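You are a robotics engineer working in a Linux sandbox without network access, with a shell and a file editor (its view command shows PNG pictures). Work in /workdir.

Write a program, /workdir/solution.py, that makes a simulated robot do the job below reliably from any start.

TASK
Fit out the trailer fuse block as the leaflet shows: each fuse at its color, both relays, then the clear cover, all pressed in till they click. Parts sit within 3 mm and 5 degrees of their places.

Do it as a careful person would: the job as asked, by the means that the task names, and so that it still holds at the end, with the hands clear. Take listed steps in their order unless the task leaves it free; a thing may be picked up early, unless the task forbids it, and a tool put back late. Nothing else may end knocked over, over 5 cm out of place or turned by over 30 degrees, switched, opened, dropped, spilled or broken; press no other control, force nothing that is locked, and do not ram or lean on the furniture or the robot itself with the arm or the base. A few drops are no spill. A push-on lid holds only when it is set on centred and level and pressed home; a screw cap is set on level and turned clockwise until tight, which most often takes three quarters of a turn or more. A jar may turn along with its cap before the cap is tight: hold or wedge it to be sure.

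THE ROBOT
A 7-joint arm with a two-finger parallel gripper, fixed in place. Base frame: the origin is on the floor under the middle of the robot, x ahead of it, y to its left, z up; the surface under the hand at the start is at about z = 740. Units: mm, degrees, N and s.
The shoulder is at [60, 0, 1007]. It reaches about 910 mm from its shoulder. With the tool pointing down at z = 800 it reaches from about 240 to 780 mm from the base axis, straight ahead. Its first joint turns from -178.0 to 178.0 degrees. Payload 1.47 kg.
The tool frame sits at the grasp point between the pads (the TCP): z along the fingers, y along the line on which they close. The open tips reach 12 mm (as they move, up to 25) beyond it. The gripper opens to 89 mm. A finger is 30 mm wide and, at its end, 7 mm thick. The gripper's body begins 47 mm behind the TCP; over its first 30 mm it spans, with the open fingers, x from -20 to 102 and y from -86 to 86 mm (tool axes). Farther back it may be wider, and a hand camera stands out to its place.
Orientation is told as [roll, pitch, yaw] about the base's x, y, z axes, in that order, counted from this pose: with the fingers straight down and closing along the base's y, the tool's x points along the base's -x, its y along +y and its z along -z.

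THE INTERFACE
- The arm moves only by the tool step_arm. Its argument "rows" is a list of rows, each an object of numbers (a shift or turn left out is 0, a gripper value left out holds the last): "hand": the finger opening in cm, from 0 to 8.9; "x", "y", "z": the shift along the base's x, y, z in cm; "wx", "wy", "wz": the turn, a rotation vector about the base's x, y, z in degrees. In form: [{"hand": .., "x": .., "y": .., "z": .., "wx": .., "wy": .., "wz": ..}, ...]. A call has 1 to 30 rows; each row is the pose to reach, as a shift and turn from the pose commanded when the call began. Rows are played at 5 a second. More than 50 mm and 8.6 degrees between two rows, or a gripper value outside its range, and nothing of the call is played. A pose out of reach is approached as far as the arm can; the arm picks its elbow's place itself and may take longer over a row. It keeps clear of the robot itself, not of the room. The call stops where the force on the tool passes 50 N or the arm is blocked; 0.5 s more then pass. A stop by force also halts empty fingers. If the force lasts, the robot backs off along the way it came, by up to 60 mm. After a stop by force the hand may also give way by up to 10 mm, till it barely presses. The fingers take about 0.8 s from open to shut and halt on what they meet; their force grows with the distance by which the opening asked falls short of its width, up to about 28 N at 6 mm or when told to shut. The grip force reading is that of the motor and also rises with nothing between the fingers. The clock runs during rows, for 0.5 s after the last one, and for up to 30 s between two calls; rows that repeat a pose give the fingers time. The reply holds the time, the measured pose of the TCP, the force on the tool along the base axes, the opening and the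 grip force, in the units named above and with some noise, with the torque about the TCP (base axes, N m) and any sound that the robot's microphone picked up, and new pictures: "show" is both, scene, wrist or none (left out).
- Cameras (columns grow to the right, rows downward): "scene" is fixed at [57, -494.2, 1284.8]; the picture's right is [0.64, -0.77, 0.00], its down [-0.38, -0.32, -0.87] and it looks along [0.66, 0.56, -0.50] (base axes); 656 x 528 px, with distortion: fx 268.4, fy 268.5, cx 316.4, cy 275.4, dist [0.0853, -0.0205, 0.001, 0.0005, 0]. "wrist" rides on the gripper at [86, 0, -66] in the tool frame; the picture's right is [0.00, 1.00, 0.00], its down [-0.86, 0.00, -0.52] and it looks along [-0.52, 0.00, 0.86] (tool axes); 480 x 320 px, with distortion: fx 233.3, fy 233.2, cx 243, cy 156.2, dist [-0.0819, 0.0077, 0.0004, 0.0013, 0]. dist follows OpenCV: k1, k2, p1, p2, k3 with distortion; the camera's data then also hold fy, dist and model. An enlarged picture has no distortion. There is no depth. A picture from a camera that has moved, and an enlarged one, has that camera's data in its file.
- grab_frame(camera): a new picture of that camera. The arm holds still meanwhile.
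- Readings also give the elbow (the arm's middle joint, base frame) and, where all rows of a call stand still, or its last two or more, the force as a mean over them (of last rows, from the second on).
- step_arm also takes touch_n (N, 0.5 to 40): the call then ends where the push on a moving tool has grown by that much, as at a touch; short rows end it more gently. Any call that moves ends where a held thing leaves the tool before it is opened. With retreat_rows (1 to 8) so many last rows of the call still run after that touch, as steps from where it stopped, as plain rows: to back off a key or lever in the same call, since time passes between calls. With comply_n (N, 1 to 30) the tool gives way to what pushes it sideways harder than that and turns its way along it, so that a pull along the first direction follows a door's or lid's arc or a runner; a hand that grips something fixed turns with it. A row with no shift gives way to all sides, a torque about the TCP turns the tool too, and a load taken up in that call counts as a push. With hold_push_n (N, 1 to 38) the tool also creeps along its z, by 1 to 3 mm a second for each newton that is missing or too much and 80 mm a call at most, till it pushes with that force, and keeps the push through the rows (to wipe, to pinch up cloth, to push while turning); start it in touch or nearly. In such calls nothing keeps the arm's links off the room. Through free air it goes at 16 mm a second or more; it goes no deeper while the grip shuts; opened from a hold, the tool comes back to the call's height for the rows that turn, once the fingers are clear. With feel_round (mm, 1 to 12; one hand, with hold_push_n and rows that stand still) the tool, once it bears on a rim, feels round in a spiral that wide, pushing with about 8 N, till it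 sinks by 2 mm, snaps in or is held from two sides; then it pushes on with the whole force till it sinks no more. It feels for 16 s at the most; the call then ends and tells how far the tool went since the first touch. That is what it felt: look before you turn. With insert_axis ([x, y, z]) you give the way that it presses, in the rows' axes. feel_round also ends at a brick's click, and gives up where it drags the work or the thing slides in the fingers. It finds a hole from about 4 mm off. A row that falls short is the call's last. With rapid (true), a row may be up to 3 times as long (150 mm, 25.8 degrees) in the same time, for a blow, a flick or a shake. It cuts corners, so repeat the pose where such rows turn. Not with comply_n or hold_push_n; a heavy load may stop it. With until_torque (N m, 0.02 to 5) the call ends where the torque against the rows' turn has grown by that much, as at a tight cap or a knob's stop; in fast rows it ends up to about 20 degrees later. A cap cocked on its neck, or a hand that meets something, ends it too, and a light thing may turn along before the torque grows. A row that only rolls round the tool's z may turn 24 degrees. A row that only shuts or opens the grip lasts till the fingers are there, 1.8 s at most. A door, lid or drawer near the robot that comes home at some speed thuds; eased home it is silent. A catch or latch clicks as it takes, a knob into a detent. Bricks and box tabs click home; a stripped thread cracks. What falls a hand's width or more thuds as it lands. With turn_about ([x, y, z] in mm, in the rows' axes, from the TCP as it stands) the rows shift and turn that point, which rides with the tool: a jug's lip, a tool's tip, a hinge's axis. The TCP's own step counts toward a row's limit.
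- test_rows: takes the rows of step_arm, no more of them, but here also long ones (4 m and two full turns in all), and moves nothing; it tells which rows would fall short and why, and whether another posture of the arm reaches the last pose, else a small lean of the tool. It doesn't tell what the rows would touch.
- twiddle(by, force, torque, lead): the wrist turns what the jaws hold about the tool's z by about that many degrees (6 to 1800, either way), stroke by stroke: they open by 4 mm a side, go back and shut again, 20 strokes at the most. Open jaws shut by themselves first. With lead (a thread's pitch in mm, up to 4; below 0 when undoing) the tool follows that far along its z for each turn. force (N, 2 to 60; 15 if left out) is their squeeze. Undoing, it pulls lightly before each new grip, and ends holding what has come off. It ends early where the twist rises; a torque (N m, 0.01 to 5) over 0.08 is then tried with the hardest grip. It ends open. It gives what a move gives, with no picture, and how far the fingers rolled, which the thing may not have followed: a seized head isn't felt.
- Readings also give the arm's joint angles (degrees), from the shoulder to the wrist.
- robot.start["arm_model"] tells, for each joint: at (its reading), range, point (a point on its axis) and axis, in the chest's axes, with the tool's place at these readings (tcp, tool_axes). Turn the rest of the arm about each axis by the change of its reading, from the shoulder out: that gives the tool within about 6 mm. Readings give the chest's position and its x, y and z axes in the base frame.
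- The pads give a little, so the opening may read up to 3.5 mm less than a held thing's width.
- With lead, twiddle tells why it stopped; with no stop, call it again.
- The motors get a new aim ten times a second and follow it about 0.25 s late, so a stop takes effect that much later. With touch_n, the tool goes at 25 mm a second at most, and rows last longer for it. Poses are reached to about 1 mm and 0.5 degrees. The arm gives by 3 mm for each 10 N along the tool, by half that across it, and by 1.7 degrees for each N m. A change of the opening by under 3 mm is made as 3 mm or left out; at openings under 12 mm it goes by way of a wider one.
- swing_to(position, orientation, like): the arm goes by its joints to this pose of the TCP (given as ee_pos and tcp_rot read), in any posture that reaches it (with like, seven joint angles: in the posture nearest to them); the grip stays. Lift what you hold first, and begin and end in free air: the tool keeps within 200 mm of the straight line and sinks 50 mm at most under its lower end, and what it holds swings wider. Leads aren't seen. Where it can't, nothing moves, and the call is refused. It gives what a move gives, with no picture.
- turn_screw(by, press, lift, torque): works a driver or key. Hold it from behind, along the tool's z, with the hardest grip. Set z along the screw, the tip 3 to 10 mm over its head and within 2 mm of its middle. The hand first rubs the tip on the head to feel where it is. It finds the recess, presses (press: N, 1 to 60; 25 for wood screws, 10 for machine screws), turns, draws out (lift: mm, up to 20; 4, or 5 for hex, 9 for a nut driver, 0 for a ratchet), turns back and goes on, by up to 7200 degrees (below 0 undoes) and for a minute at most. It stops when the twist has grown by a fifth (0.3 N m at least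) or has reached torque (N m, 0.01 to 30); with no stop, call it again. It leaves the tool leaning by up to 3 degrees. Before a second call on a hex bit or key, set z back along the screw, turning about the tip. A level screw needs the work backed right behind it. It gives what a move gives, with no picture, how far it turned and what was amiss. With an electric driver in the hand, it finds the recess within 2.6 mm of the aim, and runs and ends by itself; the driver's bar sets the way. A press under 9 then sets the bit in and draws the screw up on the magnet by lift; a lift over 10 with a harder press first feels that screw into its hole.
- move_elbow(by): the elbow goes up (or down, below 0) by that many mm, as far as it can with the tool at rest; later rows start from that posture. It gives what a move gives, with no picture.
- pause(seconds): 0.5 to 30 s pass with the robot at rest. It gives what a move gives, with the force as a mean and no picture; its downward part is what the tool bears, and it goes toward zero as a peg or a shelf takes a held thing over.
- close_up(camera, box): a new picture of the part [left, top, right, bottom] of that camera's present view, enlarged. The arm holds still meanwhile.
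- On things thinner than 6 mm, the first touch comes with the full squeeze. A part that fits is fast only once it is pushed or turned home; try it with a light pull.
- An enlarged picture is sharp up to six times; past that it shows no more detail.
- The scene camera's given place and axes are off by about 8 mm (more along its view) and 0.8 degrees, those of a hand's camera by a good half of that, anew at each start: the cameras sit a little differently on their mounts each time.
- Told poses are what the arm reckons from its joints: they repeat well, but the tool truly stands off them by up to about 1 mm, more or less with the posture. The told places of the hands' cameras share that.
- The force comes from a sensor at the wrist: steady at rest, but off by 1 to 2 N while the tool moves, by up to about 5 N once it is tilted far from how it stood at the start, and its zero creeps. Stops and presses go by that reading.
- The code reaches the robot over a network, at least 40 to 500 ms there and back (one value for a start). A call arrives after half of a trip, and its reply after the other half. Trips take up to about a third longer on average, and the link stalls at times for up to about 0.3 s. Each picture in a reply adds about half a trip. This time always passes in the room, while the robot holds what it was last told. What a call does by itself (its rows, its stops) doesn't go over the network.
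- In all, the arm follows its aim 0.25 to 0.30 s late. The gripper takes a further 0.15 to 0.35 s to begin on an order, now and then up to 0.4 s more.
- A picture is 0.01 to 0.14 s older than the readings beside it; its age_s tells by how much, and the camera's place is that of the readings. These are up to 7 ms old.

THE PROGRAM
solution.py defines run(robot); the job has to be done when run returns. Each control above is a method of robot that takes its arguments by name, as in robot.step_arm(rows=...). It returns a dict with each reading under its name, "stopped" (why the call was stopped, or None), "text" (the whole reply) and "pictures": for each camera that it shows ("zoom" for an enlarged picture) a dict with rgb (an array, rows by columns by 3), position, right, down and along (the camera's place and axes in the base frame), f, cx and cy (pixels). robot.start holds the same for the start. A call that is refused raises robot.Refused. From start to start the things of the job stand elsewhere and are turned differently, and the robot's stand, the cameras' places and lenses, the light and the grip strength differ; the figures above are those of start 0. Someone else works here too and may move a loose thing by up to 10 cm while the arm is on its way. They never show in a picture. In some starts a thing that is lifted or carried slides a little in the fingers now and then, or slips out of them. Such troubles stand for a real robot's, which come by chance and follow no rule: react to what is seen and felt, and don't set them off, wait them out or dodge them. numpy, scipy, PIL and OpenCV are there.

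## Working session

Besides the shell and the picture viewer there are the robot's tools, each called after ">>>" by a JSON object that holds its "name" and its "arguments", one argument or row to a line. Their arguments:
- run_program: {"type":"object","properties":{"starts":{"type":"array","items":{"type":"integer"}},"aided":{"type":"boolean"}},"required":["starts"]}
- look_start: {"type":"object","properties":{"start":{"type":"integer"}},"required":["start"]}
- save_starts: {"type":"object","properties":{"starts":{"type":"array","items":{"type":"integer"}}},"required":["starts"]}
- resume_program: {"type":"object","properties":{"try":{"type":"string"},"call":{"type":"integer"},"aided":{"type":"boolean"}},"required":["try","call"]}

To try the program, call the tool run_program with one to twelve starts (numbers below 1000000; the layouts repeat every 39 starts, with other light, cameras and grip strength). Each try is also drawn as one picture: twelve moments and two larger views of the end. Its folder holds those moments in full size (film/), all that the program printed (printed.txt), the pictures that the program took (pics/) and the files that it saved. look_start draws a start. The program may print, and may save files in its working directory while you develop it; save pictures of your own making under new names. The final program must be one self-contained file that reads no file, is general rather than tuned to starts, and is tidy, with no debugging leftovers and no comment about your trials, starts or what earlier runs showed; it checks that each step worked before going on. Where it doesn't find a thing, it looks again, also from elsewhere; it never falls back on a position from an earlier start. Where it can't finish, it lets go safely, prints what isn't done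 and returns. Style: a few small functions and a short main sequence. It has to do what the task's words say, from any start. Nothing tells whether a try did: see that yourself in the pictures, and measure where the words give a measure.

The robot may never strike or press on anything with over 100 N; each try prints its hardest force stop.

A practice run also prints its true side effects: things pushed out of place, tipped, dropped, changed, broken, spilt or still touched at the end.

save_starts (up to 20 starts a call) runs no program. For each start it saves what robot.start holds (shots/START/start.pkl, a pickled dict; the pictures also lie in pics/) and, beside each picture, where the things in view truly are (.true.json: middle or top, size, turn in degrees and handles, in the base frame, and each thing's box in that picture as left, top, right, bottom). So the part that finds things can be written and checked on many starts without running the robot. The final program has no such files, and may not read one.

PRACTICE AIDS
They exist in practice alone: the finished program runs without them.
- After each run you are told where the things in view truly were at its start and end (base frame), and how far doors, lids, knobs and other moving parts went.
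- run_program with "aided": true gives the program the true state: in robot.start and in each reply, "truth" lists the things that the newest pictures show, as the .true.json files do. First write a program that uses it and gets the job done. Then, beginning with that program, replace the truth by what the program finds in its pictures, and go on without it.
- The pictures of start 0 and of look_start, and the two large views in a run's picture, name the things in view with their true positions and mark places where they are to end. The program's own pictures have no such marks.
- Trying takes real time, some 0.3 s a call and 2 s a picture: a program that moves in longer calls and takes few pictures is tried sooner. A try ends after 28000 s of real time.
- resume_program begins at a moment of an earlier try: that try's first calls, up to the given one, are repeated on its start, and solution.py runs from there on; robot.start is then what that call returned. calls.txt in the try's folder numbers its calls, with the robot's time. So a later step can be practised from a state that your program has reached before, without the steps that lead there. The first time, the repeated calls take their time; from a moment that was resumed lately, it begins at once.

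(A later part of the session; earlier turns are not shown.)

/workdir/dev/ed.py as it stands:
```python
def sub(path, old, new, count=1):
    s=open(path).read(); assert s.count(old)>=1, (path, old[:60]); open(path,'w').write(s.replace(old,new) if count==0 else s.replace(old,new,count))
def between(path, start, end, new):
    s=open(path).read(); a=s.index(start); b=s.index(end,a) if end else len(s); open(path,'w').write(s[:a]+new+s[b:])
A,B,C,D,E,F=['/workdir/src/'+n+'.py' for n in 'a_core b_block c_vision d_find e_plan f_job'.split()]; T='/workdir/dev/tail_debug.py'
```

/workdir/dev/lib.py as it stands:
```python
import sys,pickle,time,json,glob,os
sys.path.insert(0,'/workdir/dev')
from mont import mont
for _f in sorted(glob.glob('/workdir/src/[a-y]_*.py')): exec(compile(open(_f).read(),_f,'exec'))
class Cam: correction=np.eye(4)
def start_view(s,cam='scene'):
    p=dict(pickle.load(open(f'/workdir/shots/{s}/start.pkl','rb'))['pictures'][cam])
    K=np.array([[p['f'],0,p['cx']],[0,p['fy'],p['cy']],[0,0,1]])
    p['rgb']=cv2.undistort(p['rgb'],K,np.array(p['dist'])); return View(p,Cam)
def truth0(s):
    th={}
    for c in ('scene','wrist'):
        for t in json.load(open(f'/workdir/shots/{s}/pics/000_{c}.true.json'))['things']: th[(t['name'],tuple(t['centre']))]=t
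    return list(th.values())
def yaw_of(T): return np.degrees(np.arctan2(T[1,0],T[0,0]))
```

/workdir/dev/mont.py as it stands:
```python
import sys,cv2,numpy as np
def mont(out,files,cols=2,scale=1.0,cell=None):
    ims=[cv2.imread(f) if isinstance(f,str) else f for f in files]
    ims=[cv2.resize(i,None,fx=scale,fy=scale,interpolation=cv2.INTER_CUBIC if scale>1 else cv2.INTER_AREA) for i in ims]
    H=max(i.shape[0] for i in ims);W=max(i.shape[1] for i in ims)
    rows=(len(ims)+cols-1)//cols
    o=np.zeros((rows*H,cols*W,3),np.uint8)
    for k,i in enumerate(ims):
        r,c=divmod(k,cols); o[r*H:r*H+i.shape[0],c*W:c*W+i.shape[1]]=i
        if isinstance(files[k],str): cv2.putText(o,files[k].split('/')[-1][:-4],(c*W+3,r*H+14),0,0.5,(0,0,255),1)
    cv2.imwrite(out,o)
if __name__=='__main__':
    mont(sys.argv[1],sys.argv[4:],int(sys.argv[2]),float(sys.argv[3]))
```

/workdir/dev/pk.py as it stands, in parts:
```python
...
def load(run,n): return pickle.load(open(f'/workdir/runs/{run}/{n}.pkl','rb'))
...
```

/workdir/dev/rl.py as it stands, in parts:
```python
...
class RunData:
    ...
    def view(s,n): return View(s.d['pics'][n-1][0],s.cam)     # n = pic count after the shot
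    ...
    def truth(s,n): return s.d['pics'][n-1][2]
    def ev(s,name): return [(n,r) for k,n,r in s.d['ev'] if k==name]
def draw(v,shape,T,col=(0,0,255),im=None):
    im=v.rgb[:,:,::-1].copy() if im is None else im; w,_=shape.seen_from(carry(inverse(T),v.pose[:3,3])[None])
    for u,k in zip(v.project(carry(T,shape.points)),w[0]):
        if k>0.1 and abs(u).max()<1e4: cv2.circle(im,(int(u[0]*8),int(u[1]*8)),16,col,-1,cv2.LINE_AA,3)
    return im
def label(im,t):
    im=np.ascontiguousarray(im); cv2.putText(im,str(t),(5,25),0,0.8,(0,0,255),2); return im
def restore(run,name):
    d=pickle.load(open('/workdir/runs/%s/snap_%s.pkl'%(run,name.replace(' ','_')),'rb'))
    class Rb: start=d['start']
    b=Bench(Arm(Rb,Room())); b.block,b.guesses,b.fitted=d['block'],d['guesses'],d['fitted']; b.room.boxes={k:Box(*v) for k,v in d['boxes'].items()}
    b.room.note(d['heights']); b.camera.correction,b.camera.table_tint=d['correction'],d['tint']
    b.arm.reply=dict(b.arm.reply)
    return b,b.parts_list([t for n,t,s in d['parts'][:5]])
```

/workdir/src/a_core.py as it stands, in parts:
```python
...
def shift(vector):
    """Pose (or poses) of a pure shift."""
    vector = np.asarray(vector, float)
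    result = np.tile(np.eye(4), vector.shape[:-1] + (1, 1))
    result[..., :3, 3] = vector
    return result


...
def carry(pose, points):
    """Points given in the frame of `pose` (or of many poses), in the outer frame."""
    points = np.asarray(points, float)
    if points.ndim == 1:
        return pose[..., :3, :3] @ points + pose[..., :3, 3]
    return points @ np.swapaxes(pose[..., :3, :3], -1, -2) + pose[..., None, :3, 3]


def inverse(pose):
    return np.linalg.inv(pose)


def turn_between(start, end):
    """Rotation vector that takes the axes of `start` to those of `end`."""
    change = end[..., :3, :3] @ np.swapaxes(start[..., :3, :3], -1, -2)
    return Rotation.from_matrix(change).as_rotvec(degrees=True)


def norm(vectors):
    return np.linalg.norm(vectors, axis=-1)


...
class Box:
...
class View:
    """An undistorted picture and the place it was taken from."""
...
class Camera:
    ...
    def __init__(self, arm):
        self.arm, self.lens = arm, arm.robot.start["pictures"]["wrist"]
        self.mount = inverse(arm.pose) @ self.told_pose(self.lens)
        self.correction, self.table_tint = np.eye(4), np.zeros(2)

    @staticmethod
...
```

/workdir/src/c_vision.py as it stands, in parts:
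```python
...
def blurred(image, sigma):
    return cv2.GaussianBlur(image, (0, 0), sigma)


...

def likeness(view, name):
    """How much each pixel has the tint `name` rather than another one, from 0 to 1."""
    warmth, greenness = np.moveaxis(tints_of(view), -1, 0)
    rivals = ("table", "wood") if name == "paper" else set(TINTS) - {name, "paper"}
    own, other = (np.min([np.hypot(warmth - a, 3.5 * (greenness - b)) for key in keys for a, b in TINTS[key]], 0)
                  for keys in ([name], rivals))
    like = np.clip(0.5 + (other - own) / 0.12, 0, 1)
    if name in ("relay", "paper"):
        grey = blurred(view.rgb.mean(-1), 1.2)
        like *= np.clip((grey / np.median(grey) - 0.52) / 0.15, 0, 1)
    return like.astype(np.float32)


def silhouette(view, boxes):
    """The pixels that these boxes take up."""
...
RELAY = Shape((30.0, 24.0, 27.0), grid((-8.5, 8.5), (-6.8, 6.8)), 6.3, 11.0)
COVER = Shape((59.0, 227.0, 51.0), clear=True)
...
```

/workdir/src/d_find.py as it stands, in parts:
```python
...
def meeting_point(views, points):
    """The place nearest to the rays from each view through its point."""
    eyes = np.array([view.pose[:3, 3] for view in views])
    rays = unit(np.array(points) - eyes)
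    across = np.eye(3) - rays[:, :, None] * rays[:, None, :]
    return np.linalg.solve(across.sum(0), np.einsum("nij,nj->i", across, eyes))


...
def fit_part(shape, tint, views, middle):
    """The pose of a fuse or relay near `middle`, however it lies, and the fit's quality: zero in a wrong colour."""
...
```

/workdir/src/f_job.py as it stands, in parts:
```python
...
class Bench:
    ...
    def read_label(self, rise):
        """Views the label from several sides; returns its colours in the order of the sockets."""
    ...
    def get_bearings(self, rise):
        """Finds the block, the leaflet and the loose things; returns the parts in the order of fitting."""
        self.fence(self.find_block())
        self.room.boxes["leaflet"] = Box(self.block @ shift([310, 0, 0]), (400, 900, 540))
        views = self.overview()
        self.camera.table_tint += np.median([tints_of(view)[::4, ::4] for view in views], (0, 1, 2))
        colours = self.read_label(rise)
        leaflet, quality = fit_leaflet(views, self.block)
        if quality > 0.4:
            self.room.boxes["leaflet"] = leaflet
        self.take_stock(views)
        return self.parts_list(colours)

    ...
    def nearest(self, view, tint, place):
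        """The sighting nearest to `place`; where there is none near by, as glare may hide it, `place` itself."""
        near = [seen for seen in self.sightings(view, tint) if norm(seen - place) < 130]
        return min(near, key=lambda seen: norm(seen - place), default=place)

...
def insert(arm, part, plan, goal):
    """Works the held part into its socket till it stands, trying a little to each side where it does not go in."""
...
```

```bash
cd /workdir && cat > dev/v051.py <<'EOF'
import sys; sys.path.insert(0,'/workdir/dev')
from rl import *
rows=[]
for run,ns,shape in (('051_start84',(91,92,93,94),RELAY),('051_start92',(107,108,109,110),RELAY),('051_start97',(105,106,107,108),COVER)):
    r=RunData(run); P=dict(r.ev('fit_part')+r.ev('fit_cover'))[ns[-1]][0]
    rows.append(np.hstack([label(cv2.resize(draw(r.view(n),shape,P),(400,267)),f'{run[-2:]} {n}') for n in ns]))
    th=r.truth(ns[-1]); th=th['things'] if isinstance(th,dict) else th
    for t in th:
        if t['name'] in('relay','fuse block cover','leaflet'): print(run,t['name'],carry(inverse(r.block),t['centre']).round(1),t.get('tilt'),t.get('yaw'))
cv2.imwrite('pics/v051.png',np.vstack(rows))
EOF
python dev/v051.py; grep -v "^    \." runs/051_start92/log.txt | grep "^inspect relay" | cut -c1-150; grep -v "^    \." runs/051_start87/log.txt | grep -B8 -A3 "out of reach" | grep -v plan_transfer | cut -c1-150;  grep -v "^    \." runs/051_start97/log.txt | grep -v plan_transfer | tail -24 | cut -c1-170
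```

```text
051_start84 relay [  0.5 -84.5  58. ] 1 135.0
051_start84 relay [  1.2 -41.4  49. ] 0 135.0
051_start84 fuse block cover [  74.  -329.2   25. ] 0 -52.0
051_start84 leaflet [310.9 -34.4 133. ] 0 -59.0
051_start92 relay [-122.    78.5   12. ] 90 -11.0
051_start92 relay [-121.4 -254.5   12. ] 90 29.0
051_start92 fuse block cover [ 270.6 -286.9   25. ] 0 179.0
051_start92 leaflet [274.9  47.1 133. ] 0 -106.0
051_start97 relay [ -0.4 -84.9  49. ] 2 -45.0
051_start97 relay [  0.2 -41.7  49. ] 0 -45.0
051_start97 fuse block cover [ 146.8 -142.5   25. ] 180 -41.0
051_start97 leaflet [ 280.4 -113.2  133. ] 0 -39.0
inspect relay 1 [438.8, -298.4, 755.0] 1 -> P([442.1, -298.6, 752.0] r[56, 87, 87]) [pic 105 call 674 cpu 3.8]
inspect relay 1 [530.6, -182.3, 765.0] 1 -> P([540.9, -183.2, 793.1] r[14, 84, 17]) [pic 110 call 707 cpu 3.8]
inspect relay 1 [540.9, -183.2, 793.1] 1 -> P([541.6, -181.7, 772.3] r[0, 90, 0]) [pic 115 call 727 cpu 3.7]
inspect relay 1 [541.6, -181.7, 772.3] 1 -> P([536.7, -171.2, 787.9] r[31, -33, -174]) [pic 119 call 740 cpu 3.8]
inspect relay 1 [536.7, -171.2, 787.9] 1 -> P([540.1, -167.6, 810.4] r[14, 85, 17]) [pic 124 call 756 cpu 3.8]
inspect relay 1 [540.1, -167.6, 810.4] 1 -> P([540.1, -170.8, 814.3] r[26, 83, 29]) [pic 129 call 777 cpu 3.9]
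inspect relay 1 [540.1, -170.8, 814.3] 1 -> P([539.4, -159.8, 829.6] r[17, 83, 20]) [pic 134 call 798 cpu 3.8]
inspect relay 1 [539.4, -159.8, 829.6] 1 -> P([541.1, -143.5, 794.4] r[16, 86, 17]) [pic 139 call 819 cpu 3.7]
inspect relay 1 [541.1, -143.5, 794.4] 1 -> P([540.6, -157.7, 825.7] r[18, 86, 18]) [pic 144 call 837 cpu 3.8]
inspect relay 1 [540.6, -157.7, 825.7] 1 -> P([541.3, -144.2, 794.2] r[19, 86, 20]) [pic 149 call 858 cpu 3.6]
inspect relay 1 [541.3, -144.2, 794.2] 1 -> P([540.4, -156.7, 824.3] r[15, 88, 18]) [pic 154 call 877 cpu 3.8]
inspect relay 1 [540.4, -156.7, 824.3] 1 -> P([541.3, -143.5, 793.0] r[16, 86, 17]) [pic 159 call 898 cpu 3.8]
plan_lay_out relay 1 P([592.3, -85.7, 764.3] r[1, 90, -1]) -> None [pic 102 call 614 cpu 10.2]
plan_slide -> None [pic 102 call 614 cpu 0.8]
slide_out !! it is out of reach
fit_part -> (P([590.9, -95.0, 777.6] r[79, 56, 87]), 0.40) [pic 106 call 629 cpu 3.0]
inspect relay 1 [592.3, -85.7, 764.3] 1 -> P([590.9, -95.0, 777.6] r[79, 56, 87]) [pic 106 call 629 cpu 3.7]
--
plan_lay_out relay 2 P([581.7, -116.3, 739.6] r[0, -92, -153]) -> None [pic 139 call 829 cpu 10.6]
plan_slide -> None [pic 139 call 829 cpu 0.9]
slide_out !! it is out of reach
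fit_part -> (P([579.4, -100.4, 710.8] r[0, 0, 89]), 0.25) [pic 143 call 844 cpu 3.1]
inspect relay 2 [581.7, -116.3, 739.6] 1 -> None [pic 143 call 844 cpu 3.7]
fit_part -> (P([260.9, -752.6, 750.5] r[0, 0, -180]), 0.21) [pic 147 call 857 cpu 3.0]
plan_lay_out cover P([714.9, 455.4, 765.5] r[164, 74, 0]) -> None [pic 136 call 821 cpu 22.5]
plan_slide -> (P([718.7, 458.1, 820.0] r[-150, -87, -38]), [35.1, 60.3, -0.6, 49.0, 0.7, 45.7, -25.4], [-56.4, 20.5, 0.0]) [pic 136 call 821 cpu 0.7]
touch_down P([718.7, 458.1, 820.0] r[-150, -87, -38]) 6 3 -> -6.42 [pic 136 call 826 cpu 0.0]
slide_out cover P([714.9, 455.4, 765.5] r[164, 74, 0]) -> None [pic 136 call 827 cpu 0.7]
fit_cover -> (P([714.9, 455.2, 765.5] r[164, 74, 0]), 0.63) [pic 140 call 839 cpu 4.3]
inspect cover [714.9, 455.4, 765.5] 1 -> P([714.9, 455.2, 765.5] r[164, 74, 0]) [pic 140 call 839 cpu 4.9]
plan_lay_out cover P([714.9, 455.2, 765.5] r[164, 74, 0]) -> None [pic 140 call 839 cpu 21.7]
plan_slide -> (P([718.7, 458.0, 820.0] r[-150, -87, -38]), [35.1, 60.2, -0.6, 49.1, 0.7, 45.7, -25.5], [-56.4, 20.5, 0.0]) [pic 140 call 839 cpu 0.7]
touch_down P([718.7, 458.0, 820.0] r[-150, -87, -38]) 6 3 -> -6.42 [pic 140 call 844 cpu 0.0]
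slide_out cover P([714.9, 455.2, 765.5] r[164, 74, 0]) -> None [pic 140 call 845 cpu 0.7]
fit_cover -> (P([715.0, 455.2, 765.5] r[164, 74, 0]), 0.63) [pic 144 call 857 cpu 4.4]
inspect cover [714.9, 455.2, 765.5] 1 -> P([715.0, 455.2, 765.5] r[164, 74, 0]) [pic 144 call 857 cpu 5.0]
plan_lay_out cover P([715.0, 455.2, 765.5] r[164, 74, 0]) -> None [pic 144 call 857 cpu 22.0]
plan_slide -> (P([718.8, 458.0, 820.0] r[-150, -87, -38]), [35.1, 60.3, -0.6, 49.0, 0.7, 45.7, -25.5], [-56.4, 20.5, 0.0]) [pic 144 call 857 cpu 0.7]
touch_down P([718.8, 458.0, 820.0] r[-150, -87, -38]) 6 3 -> -6.12 [pic 144 call 862 cpu 0.0]
slide_out cover P([715.0, 455.2, 765.5] r[164, 74, 0]) -> None [pic 144 call 863 cpu 0.7]
fit_cover -> (P([714.9, 455.3, 765.5] r[164, 74, 0]), 0.62) [pic 148 call 875 cpu 4.4]
inspect cover [715.0, 455.2, 765.5] 1 -> P([714.9, 455.3, 765.5] r[164, 74, 0]) [pic 148 call 875 cpu 4.9]
plan_lay_out cover P([714.9, 455.3, 765.5] r[164, 74, 0]) -> None [pic 148 call 875 cpu 21.6]
plan_slide -> (P([718.7, 458.1, 820.0] r[-150, -87, -38]), [35.1, 60.3, -0.6, 49.1, 0.7, 45.7, -25.4], [-56.4, 20.5, 0.0]) [pic 148 call 875 cpu 0.7]
touch_down P([718.7, 458.1, 820.0] r[-150, -87, -38]) 6 3 -> -6.42 [pic 148 call 880 cpu 0.0]
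slide_out cover P([714.9, 455.3, 765.5] r[164, 74, 0]) -> None [pic 148 call 881 cpu 0.7]
install cover -> False [pic 148 call 881 cpu 314.0]
END red fu:[0, 21, 45],t0 yellow:[0, 45, 45],t0 green:[0, 93, 45],t0 orange:[0, -4, 45],t0 blue f:[0, 69, 46],t1 relay:[0, -85, 49],t2 relay:[0, -42, 49],t0
```

View /workdir/pics/v051.png

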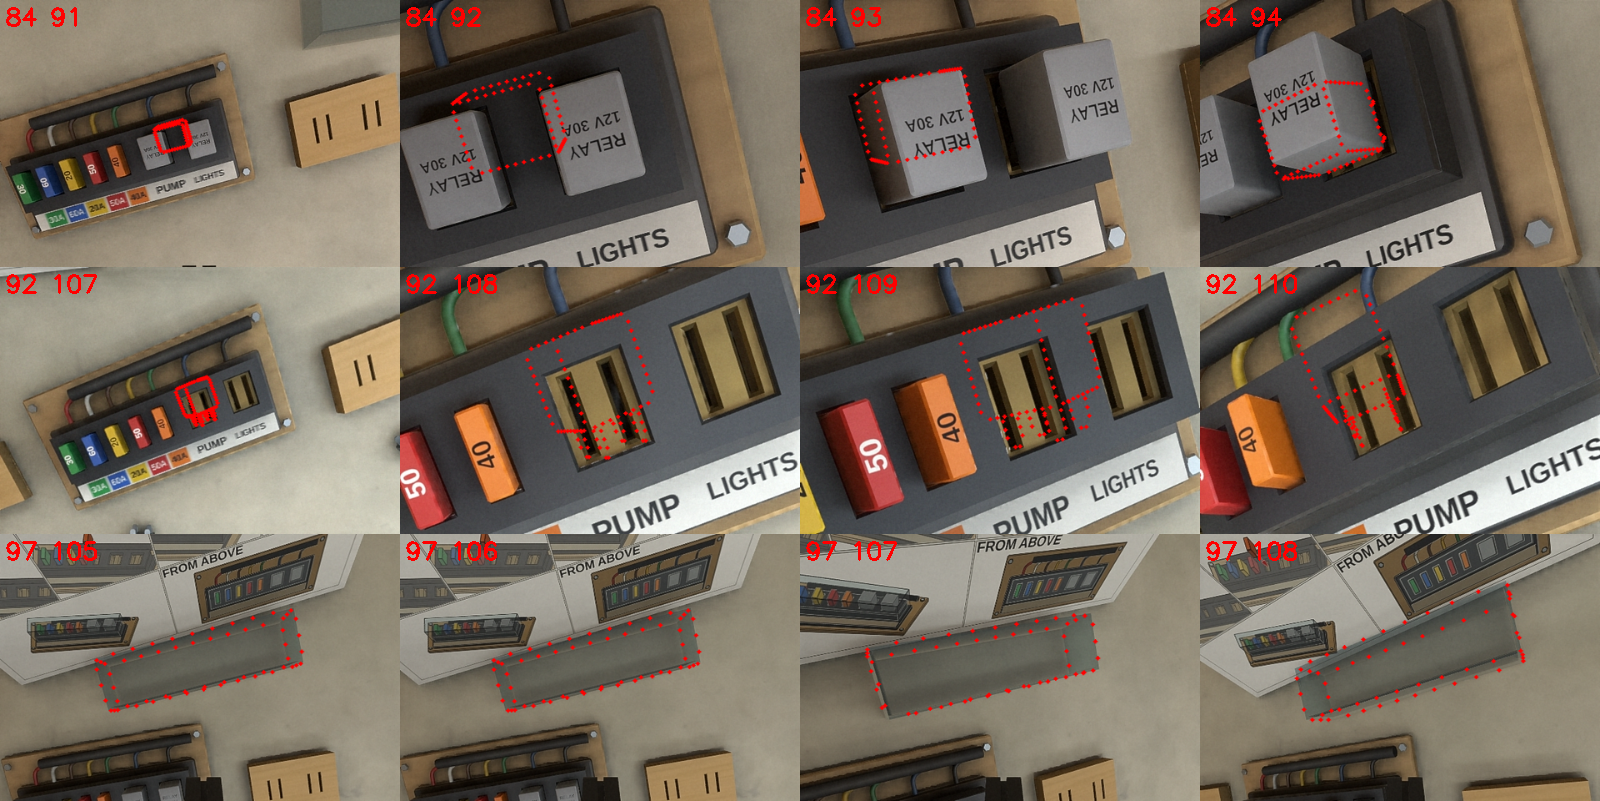

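```bash
cd /workdir && cat dev/lib.py; cat > dev/mk_relay.py <<'EOF'
import sys,re,ast,glob; sys.path.insert(0,'/workdir/dev')
from rl import *
out=[]
for d in sorted(sum((glob.glob('/workdir/runs/%s_*'%k) for k in sys.argv[1:]),[])):
    run=d.split('/')[-1]; r=RunData(run); L=[l for l in open(d+'/log.txt').read().split('\n') if not l.startswith('    .')]
    cal=[int(re.search(r'pic (\d+)',l).group(1)) for l in L if l.startswith('calibrate')][0]
    greys=[float(np.median(r.view(n).rgb.mean(-1))) for n in range(cal-10,cal-4) if n>0]
    fits=dict(r.ev('fit_part')); fitted=[]
    for i,l in enumerate(L):
        if l.startswith('install') and 'True' in l: fitted=fitted+[l[8:].split(' ->')[0]]
        m=re.match(r'inspect (relay \d) (\[.*?\]) .*pic (\d+)',l)
        if m and int(m.group(3)) in fits:
            n=int(m.group(3)); th=r.truth(n); th=th['things'] if isinstance(th,dict) else th
            nxt=[x for x in L[i+1:] if re.match('pick_up|press_home|slide_out|inspect',x)]
            out.append(dict(run=run,n=n,name=m.group(1),guess=np.array(ast.literal_eval(m.group(2))),fit=fits[n],pics=[r.d['pics'][k-1][0] for k in range(n-3,n+1)],corr=r.d['correction'],tint=r.d['tint'],block=r.block,grey=np.median(greys),
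                 truth=None if th is None else [np.array(t['centre']) for t in th if t['name']=='relay'],next=nxt[0][:30] if nxt else '',fitted=fitted,leaflet=r.d['boxes']['leaflet']))
pickle.dump(out,open('/workdir/dev/relay.pkl','wb')); print(len(out))
EOF
python dev/mk_relay.py 046 047 048 051; cat > dev/t_rel0.py <<'EOF'
import sys; sys.path.insert(0,'/workdir/dev')
from rl import *
D=pickle.load(open('/workdir/dev/relay.pkl','rb')); good=[]; bar=[]
for d in D:
    class C: correction=d['corr']; table_tint=d['tint']
    V=[View(p,C) for p in d['pics']]; P,q=d['fit']; loc=carry(inverse(d['block']),P[:3,3])
    ok=d['next'].startswith('pick_up ->') if d['truth'] is None else min([norm(t-P[:3,3]) for t in d['truth']]+[99])<9
    row=[]
    for v in V[1:]:
        g=blurred(v.rgb.mean(-1),1.2); m=silhouette(v,[Box(P,RELAY.size)])
        row.append((np.percentile(g[m],70)/d['grey'] if m.any() else 0,np.median(g)/d['grey'],likeness(v,'relay')[m].mean() if m.any() else 0))
    row=np.array(row)
    b=silhouette(V[0],[Box(d['block']@shift([21,0,47]),(6,200,0.1))])
    if b.sum()>200: bar.append(np.median(V[0].rgb.mean(-1)[b])/d['grey'])
    if ok: good.append([*row[:,0].round(2),row[:,1].min(),row[:,1].max(),row[:,2].max(),q])
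    else: print(d['run'],d['n'],loc.round(),'q %.2f'%q,row.T.round(2).tolist(),d['next'],'' if d['truth'] is None else [carry(inverse(d['block']),t).round().tolist() for t in d['truth']])
print(len(good)); print(np.percentile(good,[0,2,10,50,90,100],axis=0).round(2)); print('bar',np.percentile(bar,[0,10,50,90,98,100]).round(2))
EOF
python dev/t_rel0.py
```

```text
import sys,pickle,time,json,glob,os
sys.path.insert(0,'/workdir/dev')
from mont import mont
for _f in sorted(glob.glob('/workdir/src/[a-y]_*.py')): exec(compile(open(_f).read(),_f,'exec'))
class Cam: correction=np.eye(4)
def start_view(s,cam='scene'):
    p=dict(pickle.load(open(f'/workdir/shots/{s}/start.pkl','rb'))['pictures'][cam])
    K=np.array([[p['f'],0,p['cx']],[0,p['fy'],p['cy']],[0,0,1]])
    p['rgb']=cv2.undistort(p['rgb'],K,np.array(p['dist'])); return View(p,Cam)
def truth0(s):
    th={}
    for c in ('scene','wrist'):
        for t in json.load(open(f'/workdir/shots/{s}/pics/000_{c}.true.json'))['things']: th[(t['name'],tuple(t['centre']))]=t
    return list(th.values())
def yaw_of(T): return np.degrees(np.arctan2(T[1,0],T[0,0]))
139
047_start42 67 [-141.  -84.   12.] q 0.59 [[1.01, 1.08, 0.99], [1.1, 1.14, 1.09], [0.95, 0.68, 0.92]] pick_up !! it is no longer whe 
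047_start78 56 [-189.  -41.   12.] q 0.50 [[1.06, 1.0, 1.07], [1.17, 1.09, 1.2], [0.96, 0.61, 0.85]] pick_up !! the fingers stand 0 
051_start84 94 [ 11. -59.  15.] q 0.42 [[0.37, 1.05, 1.02], [0.63, 0.67, 0.65], [0.28, 0.73, 0.94]] slide_out !! it is out of reac [[0.0, -85.0, 58.0], [1.0, -41.0, 49.0]]
051_start84 99 [ 11. -60.  14.] q 0.41 [[0.47, 1.04, 1.06], [0.63, 0.66, 0.67], [0.32, 0.71, 0.95]] slide_out !! it is out of reac [[0.0, -85.0, 58.0], [1.0, -41.0, 49.0]]
051_start84 104 [ 11. -60.  12.] q 0.40 [[0.33, 1.03, 0.97], [0.66, 0.66, 0.61], [0.27, 0.68, 0.95]] slide_out !! it is out of reac [[0.0, -85.0, 58.0], [1.0, -41.0, 49.0]]
051_start84 108 [ 11. -59.  17.] q 0.41 [[0.33, 1.03, 1.01], [0.88, 0.7, 0.71], [0.22, 0.75, 0.94]] slide_out !! it is out of reac [[0.0, -85.0, 58.0], [1.0, -41.0, 49.0]]
051_start84 113 [ 11. -60.  12.] q 0.39 [[0.33, 1.02, 0.98], [0.66, 0.65, 0.62], [0.26, 0.69, 0.94]] slide_out !! it is out of reac [[0.0, -85.0, 58.0], [1.0, -41.0, 49.0]]
051_start84 117 [ 11. -58.  15.] q 0.42 [[0.33, 1.1, 1.07], [0.88, 0.75, 0.73], [0.24, 0.75, 0.94]] slide_out !! it is out of reac [[0.0, -85.0, 58.0], [1.0, -41.0, 49.0]]
051_start84 122 [ 11. -61.  12.] q 0.42 [[0.3, 0.99, 1.01], [0.62, 0.63, 0.63], [0.26, 0.68, 0.95]] slide_out !! it is out of reac [[0.0, -85.0, 58.0], [1.0, -41.0, 49.0]]
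051_start84 126 [ 14. -60.  21.] q 0.37 [[0.31, 1.08, 0.97], [0.86, 0.73, 0.67], [0.17, 0.77, 0.96]] slide_out !! it is out of reac [[0.0, -85.0, 58.0], [1.0, -41.0, 49.0]]
051_start84 131 [ 13. -63.  19.] q 0.47 [[0.33, 1.0, 0.99], [0.65, 0.63, 0.64], [0.24, 0.78, 0.98]] slide_out !! it is out of reac [[0.0, -85.0, 58.0], [1.0, -41.0, 49.0]]
051_start84 135 [ 12. -59.  15.] q 0.43 [[0.33, 1.02, 0.98], [0.87, 0.68, 0.67], [0.21, 0.73, 0.93]] slide_out !! it is out of reac [[0.0, -85.0, 58.0], [1.0, -41.0, 49.0]]
051_start87 102 [ 13. -46.  24.] q 0.33 [[0.42, 0.45, 0.49], [0.46, 0.51, 0.53], [0.36, 0.53, 0.6]] slide_out !! it is out of reac [[144.0, -157.0, 15.0], [-27.0, -372.0, 12.0]]
051_start87 106 [ 12. -55.  38.] q 0.40 [[0.63, 0.52, 0.49], [0.61, 0.52, 0.51], [0.61, 0.55, 0.66]] slide_out relay 1 P([590.9, -9 [[144.0, -157.0, 15.0], [-27.0, -372.0, 12.0]]
051_start87 110 [-68. -53.  27.] q 0.00 [[1.02, 1.09, 1.01], [1.16, 1.25, 1.24], [0.0, 0.0, 0.0]] inspect relay 1 [553.9, -411.7 [[144.0, -157.0, 15.0], [-27.0, -372.0, 12.0]]
051_start87 119 [-319. -713.    9.] q 0.22 [[1.02, 1.11, 0.67], [1.05, 1.14, 0.72], [0.98, 0.99, 0.78]] inspect relay 2 [727.9, -204.9 [[144.0, -157.0, 15.0], [2.0, -42.0, 49.0]]
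051_start87 139 [  3. -76.  -0.] q 0.37 [[0.57, 1.1, 0.43], [0.6, 0.65, 0.52], [0.29, 0.98, 0.57]] slide_out !! it is out of reac [[-90.0, 196.0, 39.0], [2.0, -42.0, 49.0]]
051_start87 143 [  0. -60. -29.] q 0.25 [[0.45, 0.46, 0.43], [0.56, 0.57, 0.5], [0.74, 0.46, 0.73]] inspect relay 2 [266.5, -733.6 [[-90.0, 196.0, 39.0], [2.0, -42.0, 49.0]]
051_start87 147 [-318. -713.   10.] q 0.21 [[1.09, 1.21, 0.72], [1.14, 1.24, 0.77], [0.97, 0.99, 0.8]] inspect relay 2 [486.6, 144.7, [[-90.0, 196.0, 39.0], [2.0, -42.0, 49.0]]
051_start92 110 [ 11. -43.  53.] q 0.43 [[0.53, 0.48, 0.55], [0.52, 0.48, 0.45], [0.46, 0.59, 0.34]] pick_up !! it is no longer whe [[-122.0, 79.0, 12.0], [-121.0, -254.0, 12.0]]
051_start92 115 [ 11. -41.  32.] q 0.42 [[0.61, 0.47, 0.38], [0.56, 0.52, 0.38], [0.34, 0.55, 0.43]] slide_out !! it is out of reac [[-122.0, 79.0, 12.0], [-121.0, -254.0, 12.0]]
051_start92 119 [  7. -31.  48.] q 0.45 [[0.57, 0.53, 0.41], [0.59, 0.51, 0.43], [0.59, 0.51, 0.62]] pick_up !! it is no longer whe [[-122.0, 79.0, 12.0], [-121.0, -254.0, 12.0]]
051_start92 124 [ 10. -27.  70.] q 0.39 [[0.49, 0.54, 0.44], [0.52, 0.54, 0.4], [0.65, 0.6, 0.44]] pick_up !! it is no longer whe [[-122.0, 79.0, 12.0], [-121.0, -254.0, 12.0]]
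051_start92 129 [ 10. -30.  74.] q 0.40 [[0.51, 0.51, 0.49], [0.52, 0.53, 0.44], [0.59, 0.58, 0.42]] pick_up !! it is no longer whe [[-122.0, 79.0, 12.0], [-121.0, -254.0, 12.0]]
051_start92 134 [  9. -19.  90.] q 0.34 [[0.47, 0.44, 0.46], [0.49, 0.47, 0.4], [0.61, 0.59, 0.26]] pick_up !! it is no longer whe [[-122.0, 79.0, 12.0], [-121.0, -254.0, 12.0]]
051_start92 139 [11. -3. 54.] q 0.40 [[0.47, 0.45, 0.53], [0.51, 0.52, 0.44], [0.67, 0.51, 0.27]] pick_up !! it is no longer whe [[-122.0, 79.0, 12.0], [-121.0, -254.0, 12.0]]
051_start92 144 [ 10. -17.  86.] q 0.41 [[0.56, 0.52, 0.49], [0.52, 0.49, 0.42], [0.61, 0.55, 0.3]] pick_up !! it is no longer whe [[-122.0, 79.0, 12.0], [-121.0, -254.0, 12.0]]
051_start92 149 [11. -4. 54.] q 0.39 [[0.51, 0.51, 0.51], [0.54, 0.57, 0.43], [0.7, 0.51, 0.3]] pick_up !! it is no longer whe [[-122.0, 79.0, 12.0], [-121.0, -254.0, 12.0]]
051_start92 154 [ 10. -16.  84.] q 0.38 [[0.58, 0.58, 0.45], [0.55, 0.55, 0.38], [0.62, 0.57, 0.28]] pick_up !! it is no longer whe [[-122.0, 79.0, 12.0], [-121.0, -254.0, 12.0]]
051_start92 159 [11. -3. 53.] q 0.41 [[0.43, 0.47, 0.48], [0.46, 0.52, 0.4], [0.67, 0.51, 0.28]] pick_up !! it is no longer whe [[-122.0, 79.0, 12.0], [-121.0, -254.0, 12.0]]
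109
[[0.82 0.91 0.84 0.46 0.49 0.8  0.46]
 [0.89 0.92 0.87 0.82 0.99 0.87 0.47]
 [0.93 0.99 0.92 0.91 1.04 0.92 0.51]
 [1.03 1.09 1.02 1.06 1.16 0.96 0.57]
 [1.11 1.18 1.1  1.18 1.26 0.97 0.6 ]
 [1.2  1.27 1.15 1.29 1.37 0.98 0.76]]
bar [0.23 0.28 0.34 0.41 0.5  0.6 ]
```

```bash
cd /workdir && python - <<'EOF'
import sys; sys.path.insert(0,'/workdir/dev')
from ed import *
sub(A,'''        self.correction, self.table_tint = np.eye(4), np.zeros(2)
''','''        self.correction, self.table_tint, self.table_grey = np.eye(4), np.zeros(2), 0.0
''')
sub(C,'''def likeness(view, name):
''','''def brightness_of(view):
    """Each pixel's brightness as a share of the table's."""
    grey = blurred(view.rgb.mean(-1), 1.2)
    return grey / max(np.median(grey), view.camera.table_grey)


def likeness(view, name):
''')
sub(C,'''        grey = blurred(view.rgb.mean(-1), 1.2)
        like *= np.clip((grey / np.median(grey) - 0.52) / 0.15, 0, 1)
''','''        like *= np.clip((brightness_of(view) - 0.52) / 0.15, 0, 1)
''')
sub(F,'''        colours = self.read_label(rise)
''','''        self.camera.table_grey = np.median([np.median(view.rgb.mean(-1)) for view in views])
        colours = self.read_label(rise)
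''')
EOF
cat > dev/t_rel1.py <<'EOF'
import sys; sys.path.insert(0,'/workdir/dev')
from rl import *
from multiprocessing import Pool
D=pickle.load(open('/workdir/dev/relay.pkl','rb'))
def job(d):
    cv2.setNumThreads(1)
    b,parts=restore(d['run'],d['name']); b.camera.table_grey=d['grey']; part=[p for p in parts if p.name==d['name']][0]
    V=[View(p,b.camera) for p in d['pics']]; P0,q0=d['fit']
    guess=b.nearest(V[0],'relay',d['guess']); views=V[1:]
    places=[b.nearest(v,'relay',guess) for v in views]; middle=meeting_point(views,places)
    P,q=fit_part(RELAY,'relay',views,middle-0.35*24*Z)
    sh=[cv2.mean(likeness(v,'relay'),np.uint8(silhouette(v,[Box(P,RELAY.size)])))[0] for v in views]
    ok=d['next'].startswith('pick_up ->') if d['truth'] is None else min([norm(t-P0[:3,3]) for t in d['truth']]+[99])<9
    err=norm((P-P0)[:3,3]) if d['truth'] is None else min([norm(t-P[:3,3]) for t in d['truth']]+[99])
    return d['run'],d['n'],ok,err,q,q0,sh,carry(inverse(d['block']),P[:3,3]).round().tolist(),norm(turn_between(P,P0)),abs(P[:3,2]@P0[:3,2])
with Pool(os.cpu_count()) as p: R=p.map(job,D,1)
for r in R:
    if not r[2] or r[3]>7 or r[4]<0.4 or min(r[6])<0.5 or r[9]<0.98: print(r[0],r[1],'was ok' if r[2] else 'was bad','err %.1f q %.2f (%.2f)'%r[3:6],np.round(r[6],2),r[7],'axis %.2f'%r[9])
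G=[(r[4],min(r[6]),np.median(r[6]),max(r[6])) for r in R if r[2]]; print(np.percentile(G,[0,2,10,50],axis=0).round(2))
EOF
nproc; time OMP_NUM_THREADS=1 OPENBLAS_NUM_THREADS=1 python dev/t_rel1.py
```

```text
2
047_start42 67 was bad err 0.0 q 0.59 (0.59) [0.96 0.69 0.92] [-141.0, -84.0, 12.0] axis 1.00
047_start67 67 was ok err 0.1 q 0.51 (0.51) [0.96 0.39 0.85] [-145.0, -83.0, 12.0] axis 1.00
047_start78 56 was bad err 0.1 q 0.50 (0.50) [0.96 0.61 0.85] [-189.0, -41.0, 12.0] axis 1.00
051_start83 121 was ok err 7.4 q 0.57 (0.57) [0.95 0.69 0.82] [73.0, -181.0, 12.0] axis 1.00
051_start84 89 was ok err 7.1 q 0.54 (0.54) [0.95 0.76 0.81] [-211.0, 58.0, 12.0] axis 1.00
051_start84 94 was bad err 5.2 q 0.84 (0.42) [0.91 0.59 0.84] [-1.0, -86.0, 63.0] axis 0.98
051_start84 99 was bad err 4.6 q 0.84 (0.41) [0.92 0.58 0.86] [-1.0, -86.0, 62.0] axis 0.99
051_start84 104 was bad err 4.8 q 0.84 (0.40) [0.93 0.59 0.82] [-1.0, -86.0, 62.0] axis 0.98
051_start84 108 was bad err 5.2 q 0.77 (0.41) [0.9  0.59 0.84] [-1.0, -86.0, 63.0] axis 0.98
051_start84 113 was bad err 4.8 q 0.85 (0.39) [0.93 0.58 0.82] [-1.0, -86.0, 62.0] axis 0.98
051_start84 117 was bad err 5.0 q 0.78 (0.42) [0.91 0.61 0.87] [-1.0, -86.0, 63.0] axis 0.98
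051_start84 122 was bad err 4.8 q 0.84 (0.42) [0.92 0.57 0.84] [-1.0, -86.0, 62.0] axis 0.98
051_start84 126 was bad err 5.0 q 0.76 (0.37) [0.89 0.6  0.83] [-1.0, -86.0, 62.0] axis 0.95
051_start84 131 was bad err 4.9 q 0.84 (0.47) [0.92 0.58 0.84] [-1.0, -86.0, 62.0] axis 0.95
051_start84 135 was bad err 4.6 q 0.79 (0.43) [0.92 0.59 0.83] [-1.0, -86.0, 62.0] axis 0.98
051_start87 102 was bad err 99.0 q 0.00 (0.33) [0.   0.   0.01] [2.0, -45.0, 24.0] axis 0.00
051_start87 106 was bad err 99.0 q 0.00 (0.40) [0.04 0.   0.  ] [11.0, -40.0, 34.0] axis 1.00
051_start87 110 was bad err 99.0 q 0.22 (0.00) [0.   0.02 0.13] [-68.0, -50.0, 37.0] axis 0.37
051_start87 119 was bad err 99.0 q 0.22 (0.22) [0.98 0.99 0.69] [-319.0, -713.0, 9.0] axis 1.00
051_start87 139 was bad err 57.0 q 0.35 (0.37) [0.   0.31 0.  ] [2.0, -86.0, 14.0] axis 0.47
051_start87 143 was bad err 80.9 q 0.47 (0.25) [0.   0.96 0.01] [3.0, -87.0, -18.0] axis 0.97
051_start87 147 was bad err 99.0 q 0.20 (0.21) [0.98 0.99 0.83] [-316.0, -716.0, 10.0] axis 1.00
051_start92 110 was bad err 99.0 q 0.00 (0.43) [0. 0. 0.] [8.0, -45.0, 23.0] axis 0.35
051_start92 115 was bad err 99.0 q 0.45 (0.42) [0.23 0.04 0.  ] [0.0, -55.0, 42.0] axis 0.04
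051_start92 119 was bad err 99.0 q 0.37 (0.45) [0.33 0.06 0.  ] [11.0, -57.0, 35.0] axis 0.31
051_start92 124 was bad err 99.0 q 0.00 (0.39) [0.   0.01 0.  ] [12.0, -30.0, 32.0] axis 1.00
051_start92 129 was bad err 99.0 q 0.00 (0.40) [0.01 0.   0.  ] [0.0, -27.0, 63.0] axis 0.08
051_start92 134 was bad err 99.0 q 0.00 (0.34) [0. 0. 0.] [0.0, -27.0, 63.0] axis 0.10
051_start92 139 was bad err 99.0 q 0.00 (0.40) [0. 0. 0.] [10.0, -14.0, 80.0] axis 1.00
051_start92 144 was bad err 99.0 q 0.00 (0.41) [0.   0.03 0.  ] [0.0, 3.0, 49.0] axis 0.04
051_start92 149 was bad err 99.0 q 0.37 (0.39) [0.26 0.34 0.  ] [-9.0, -30.0, 95.0] axis 0.99
051_start92 154 was bad err 99.0 q 0.00 (0.38) [0.01 0.03 0.  ] [0.0, 3.0, 48.0] axis 0.02
051_start92 159 was bad err 99.0 q 0.00 (0.41) [0. 0. 0.] [11.0, -14.0, 78.0] axis 1.00
[[0.46 0.39 0.7  0.77]
 [0.47 0.57 0.72 0.87]
 [0.51 0.63 0.77 0.91]
 [0.57 0.68 0.83 0.96]]
real	3m16.811s
user	6m26.624s
sys	0m1.423s
```

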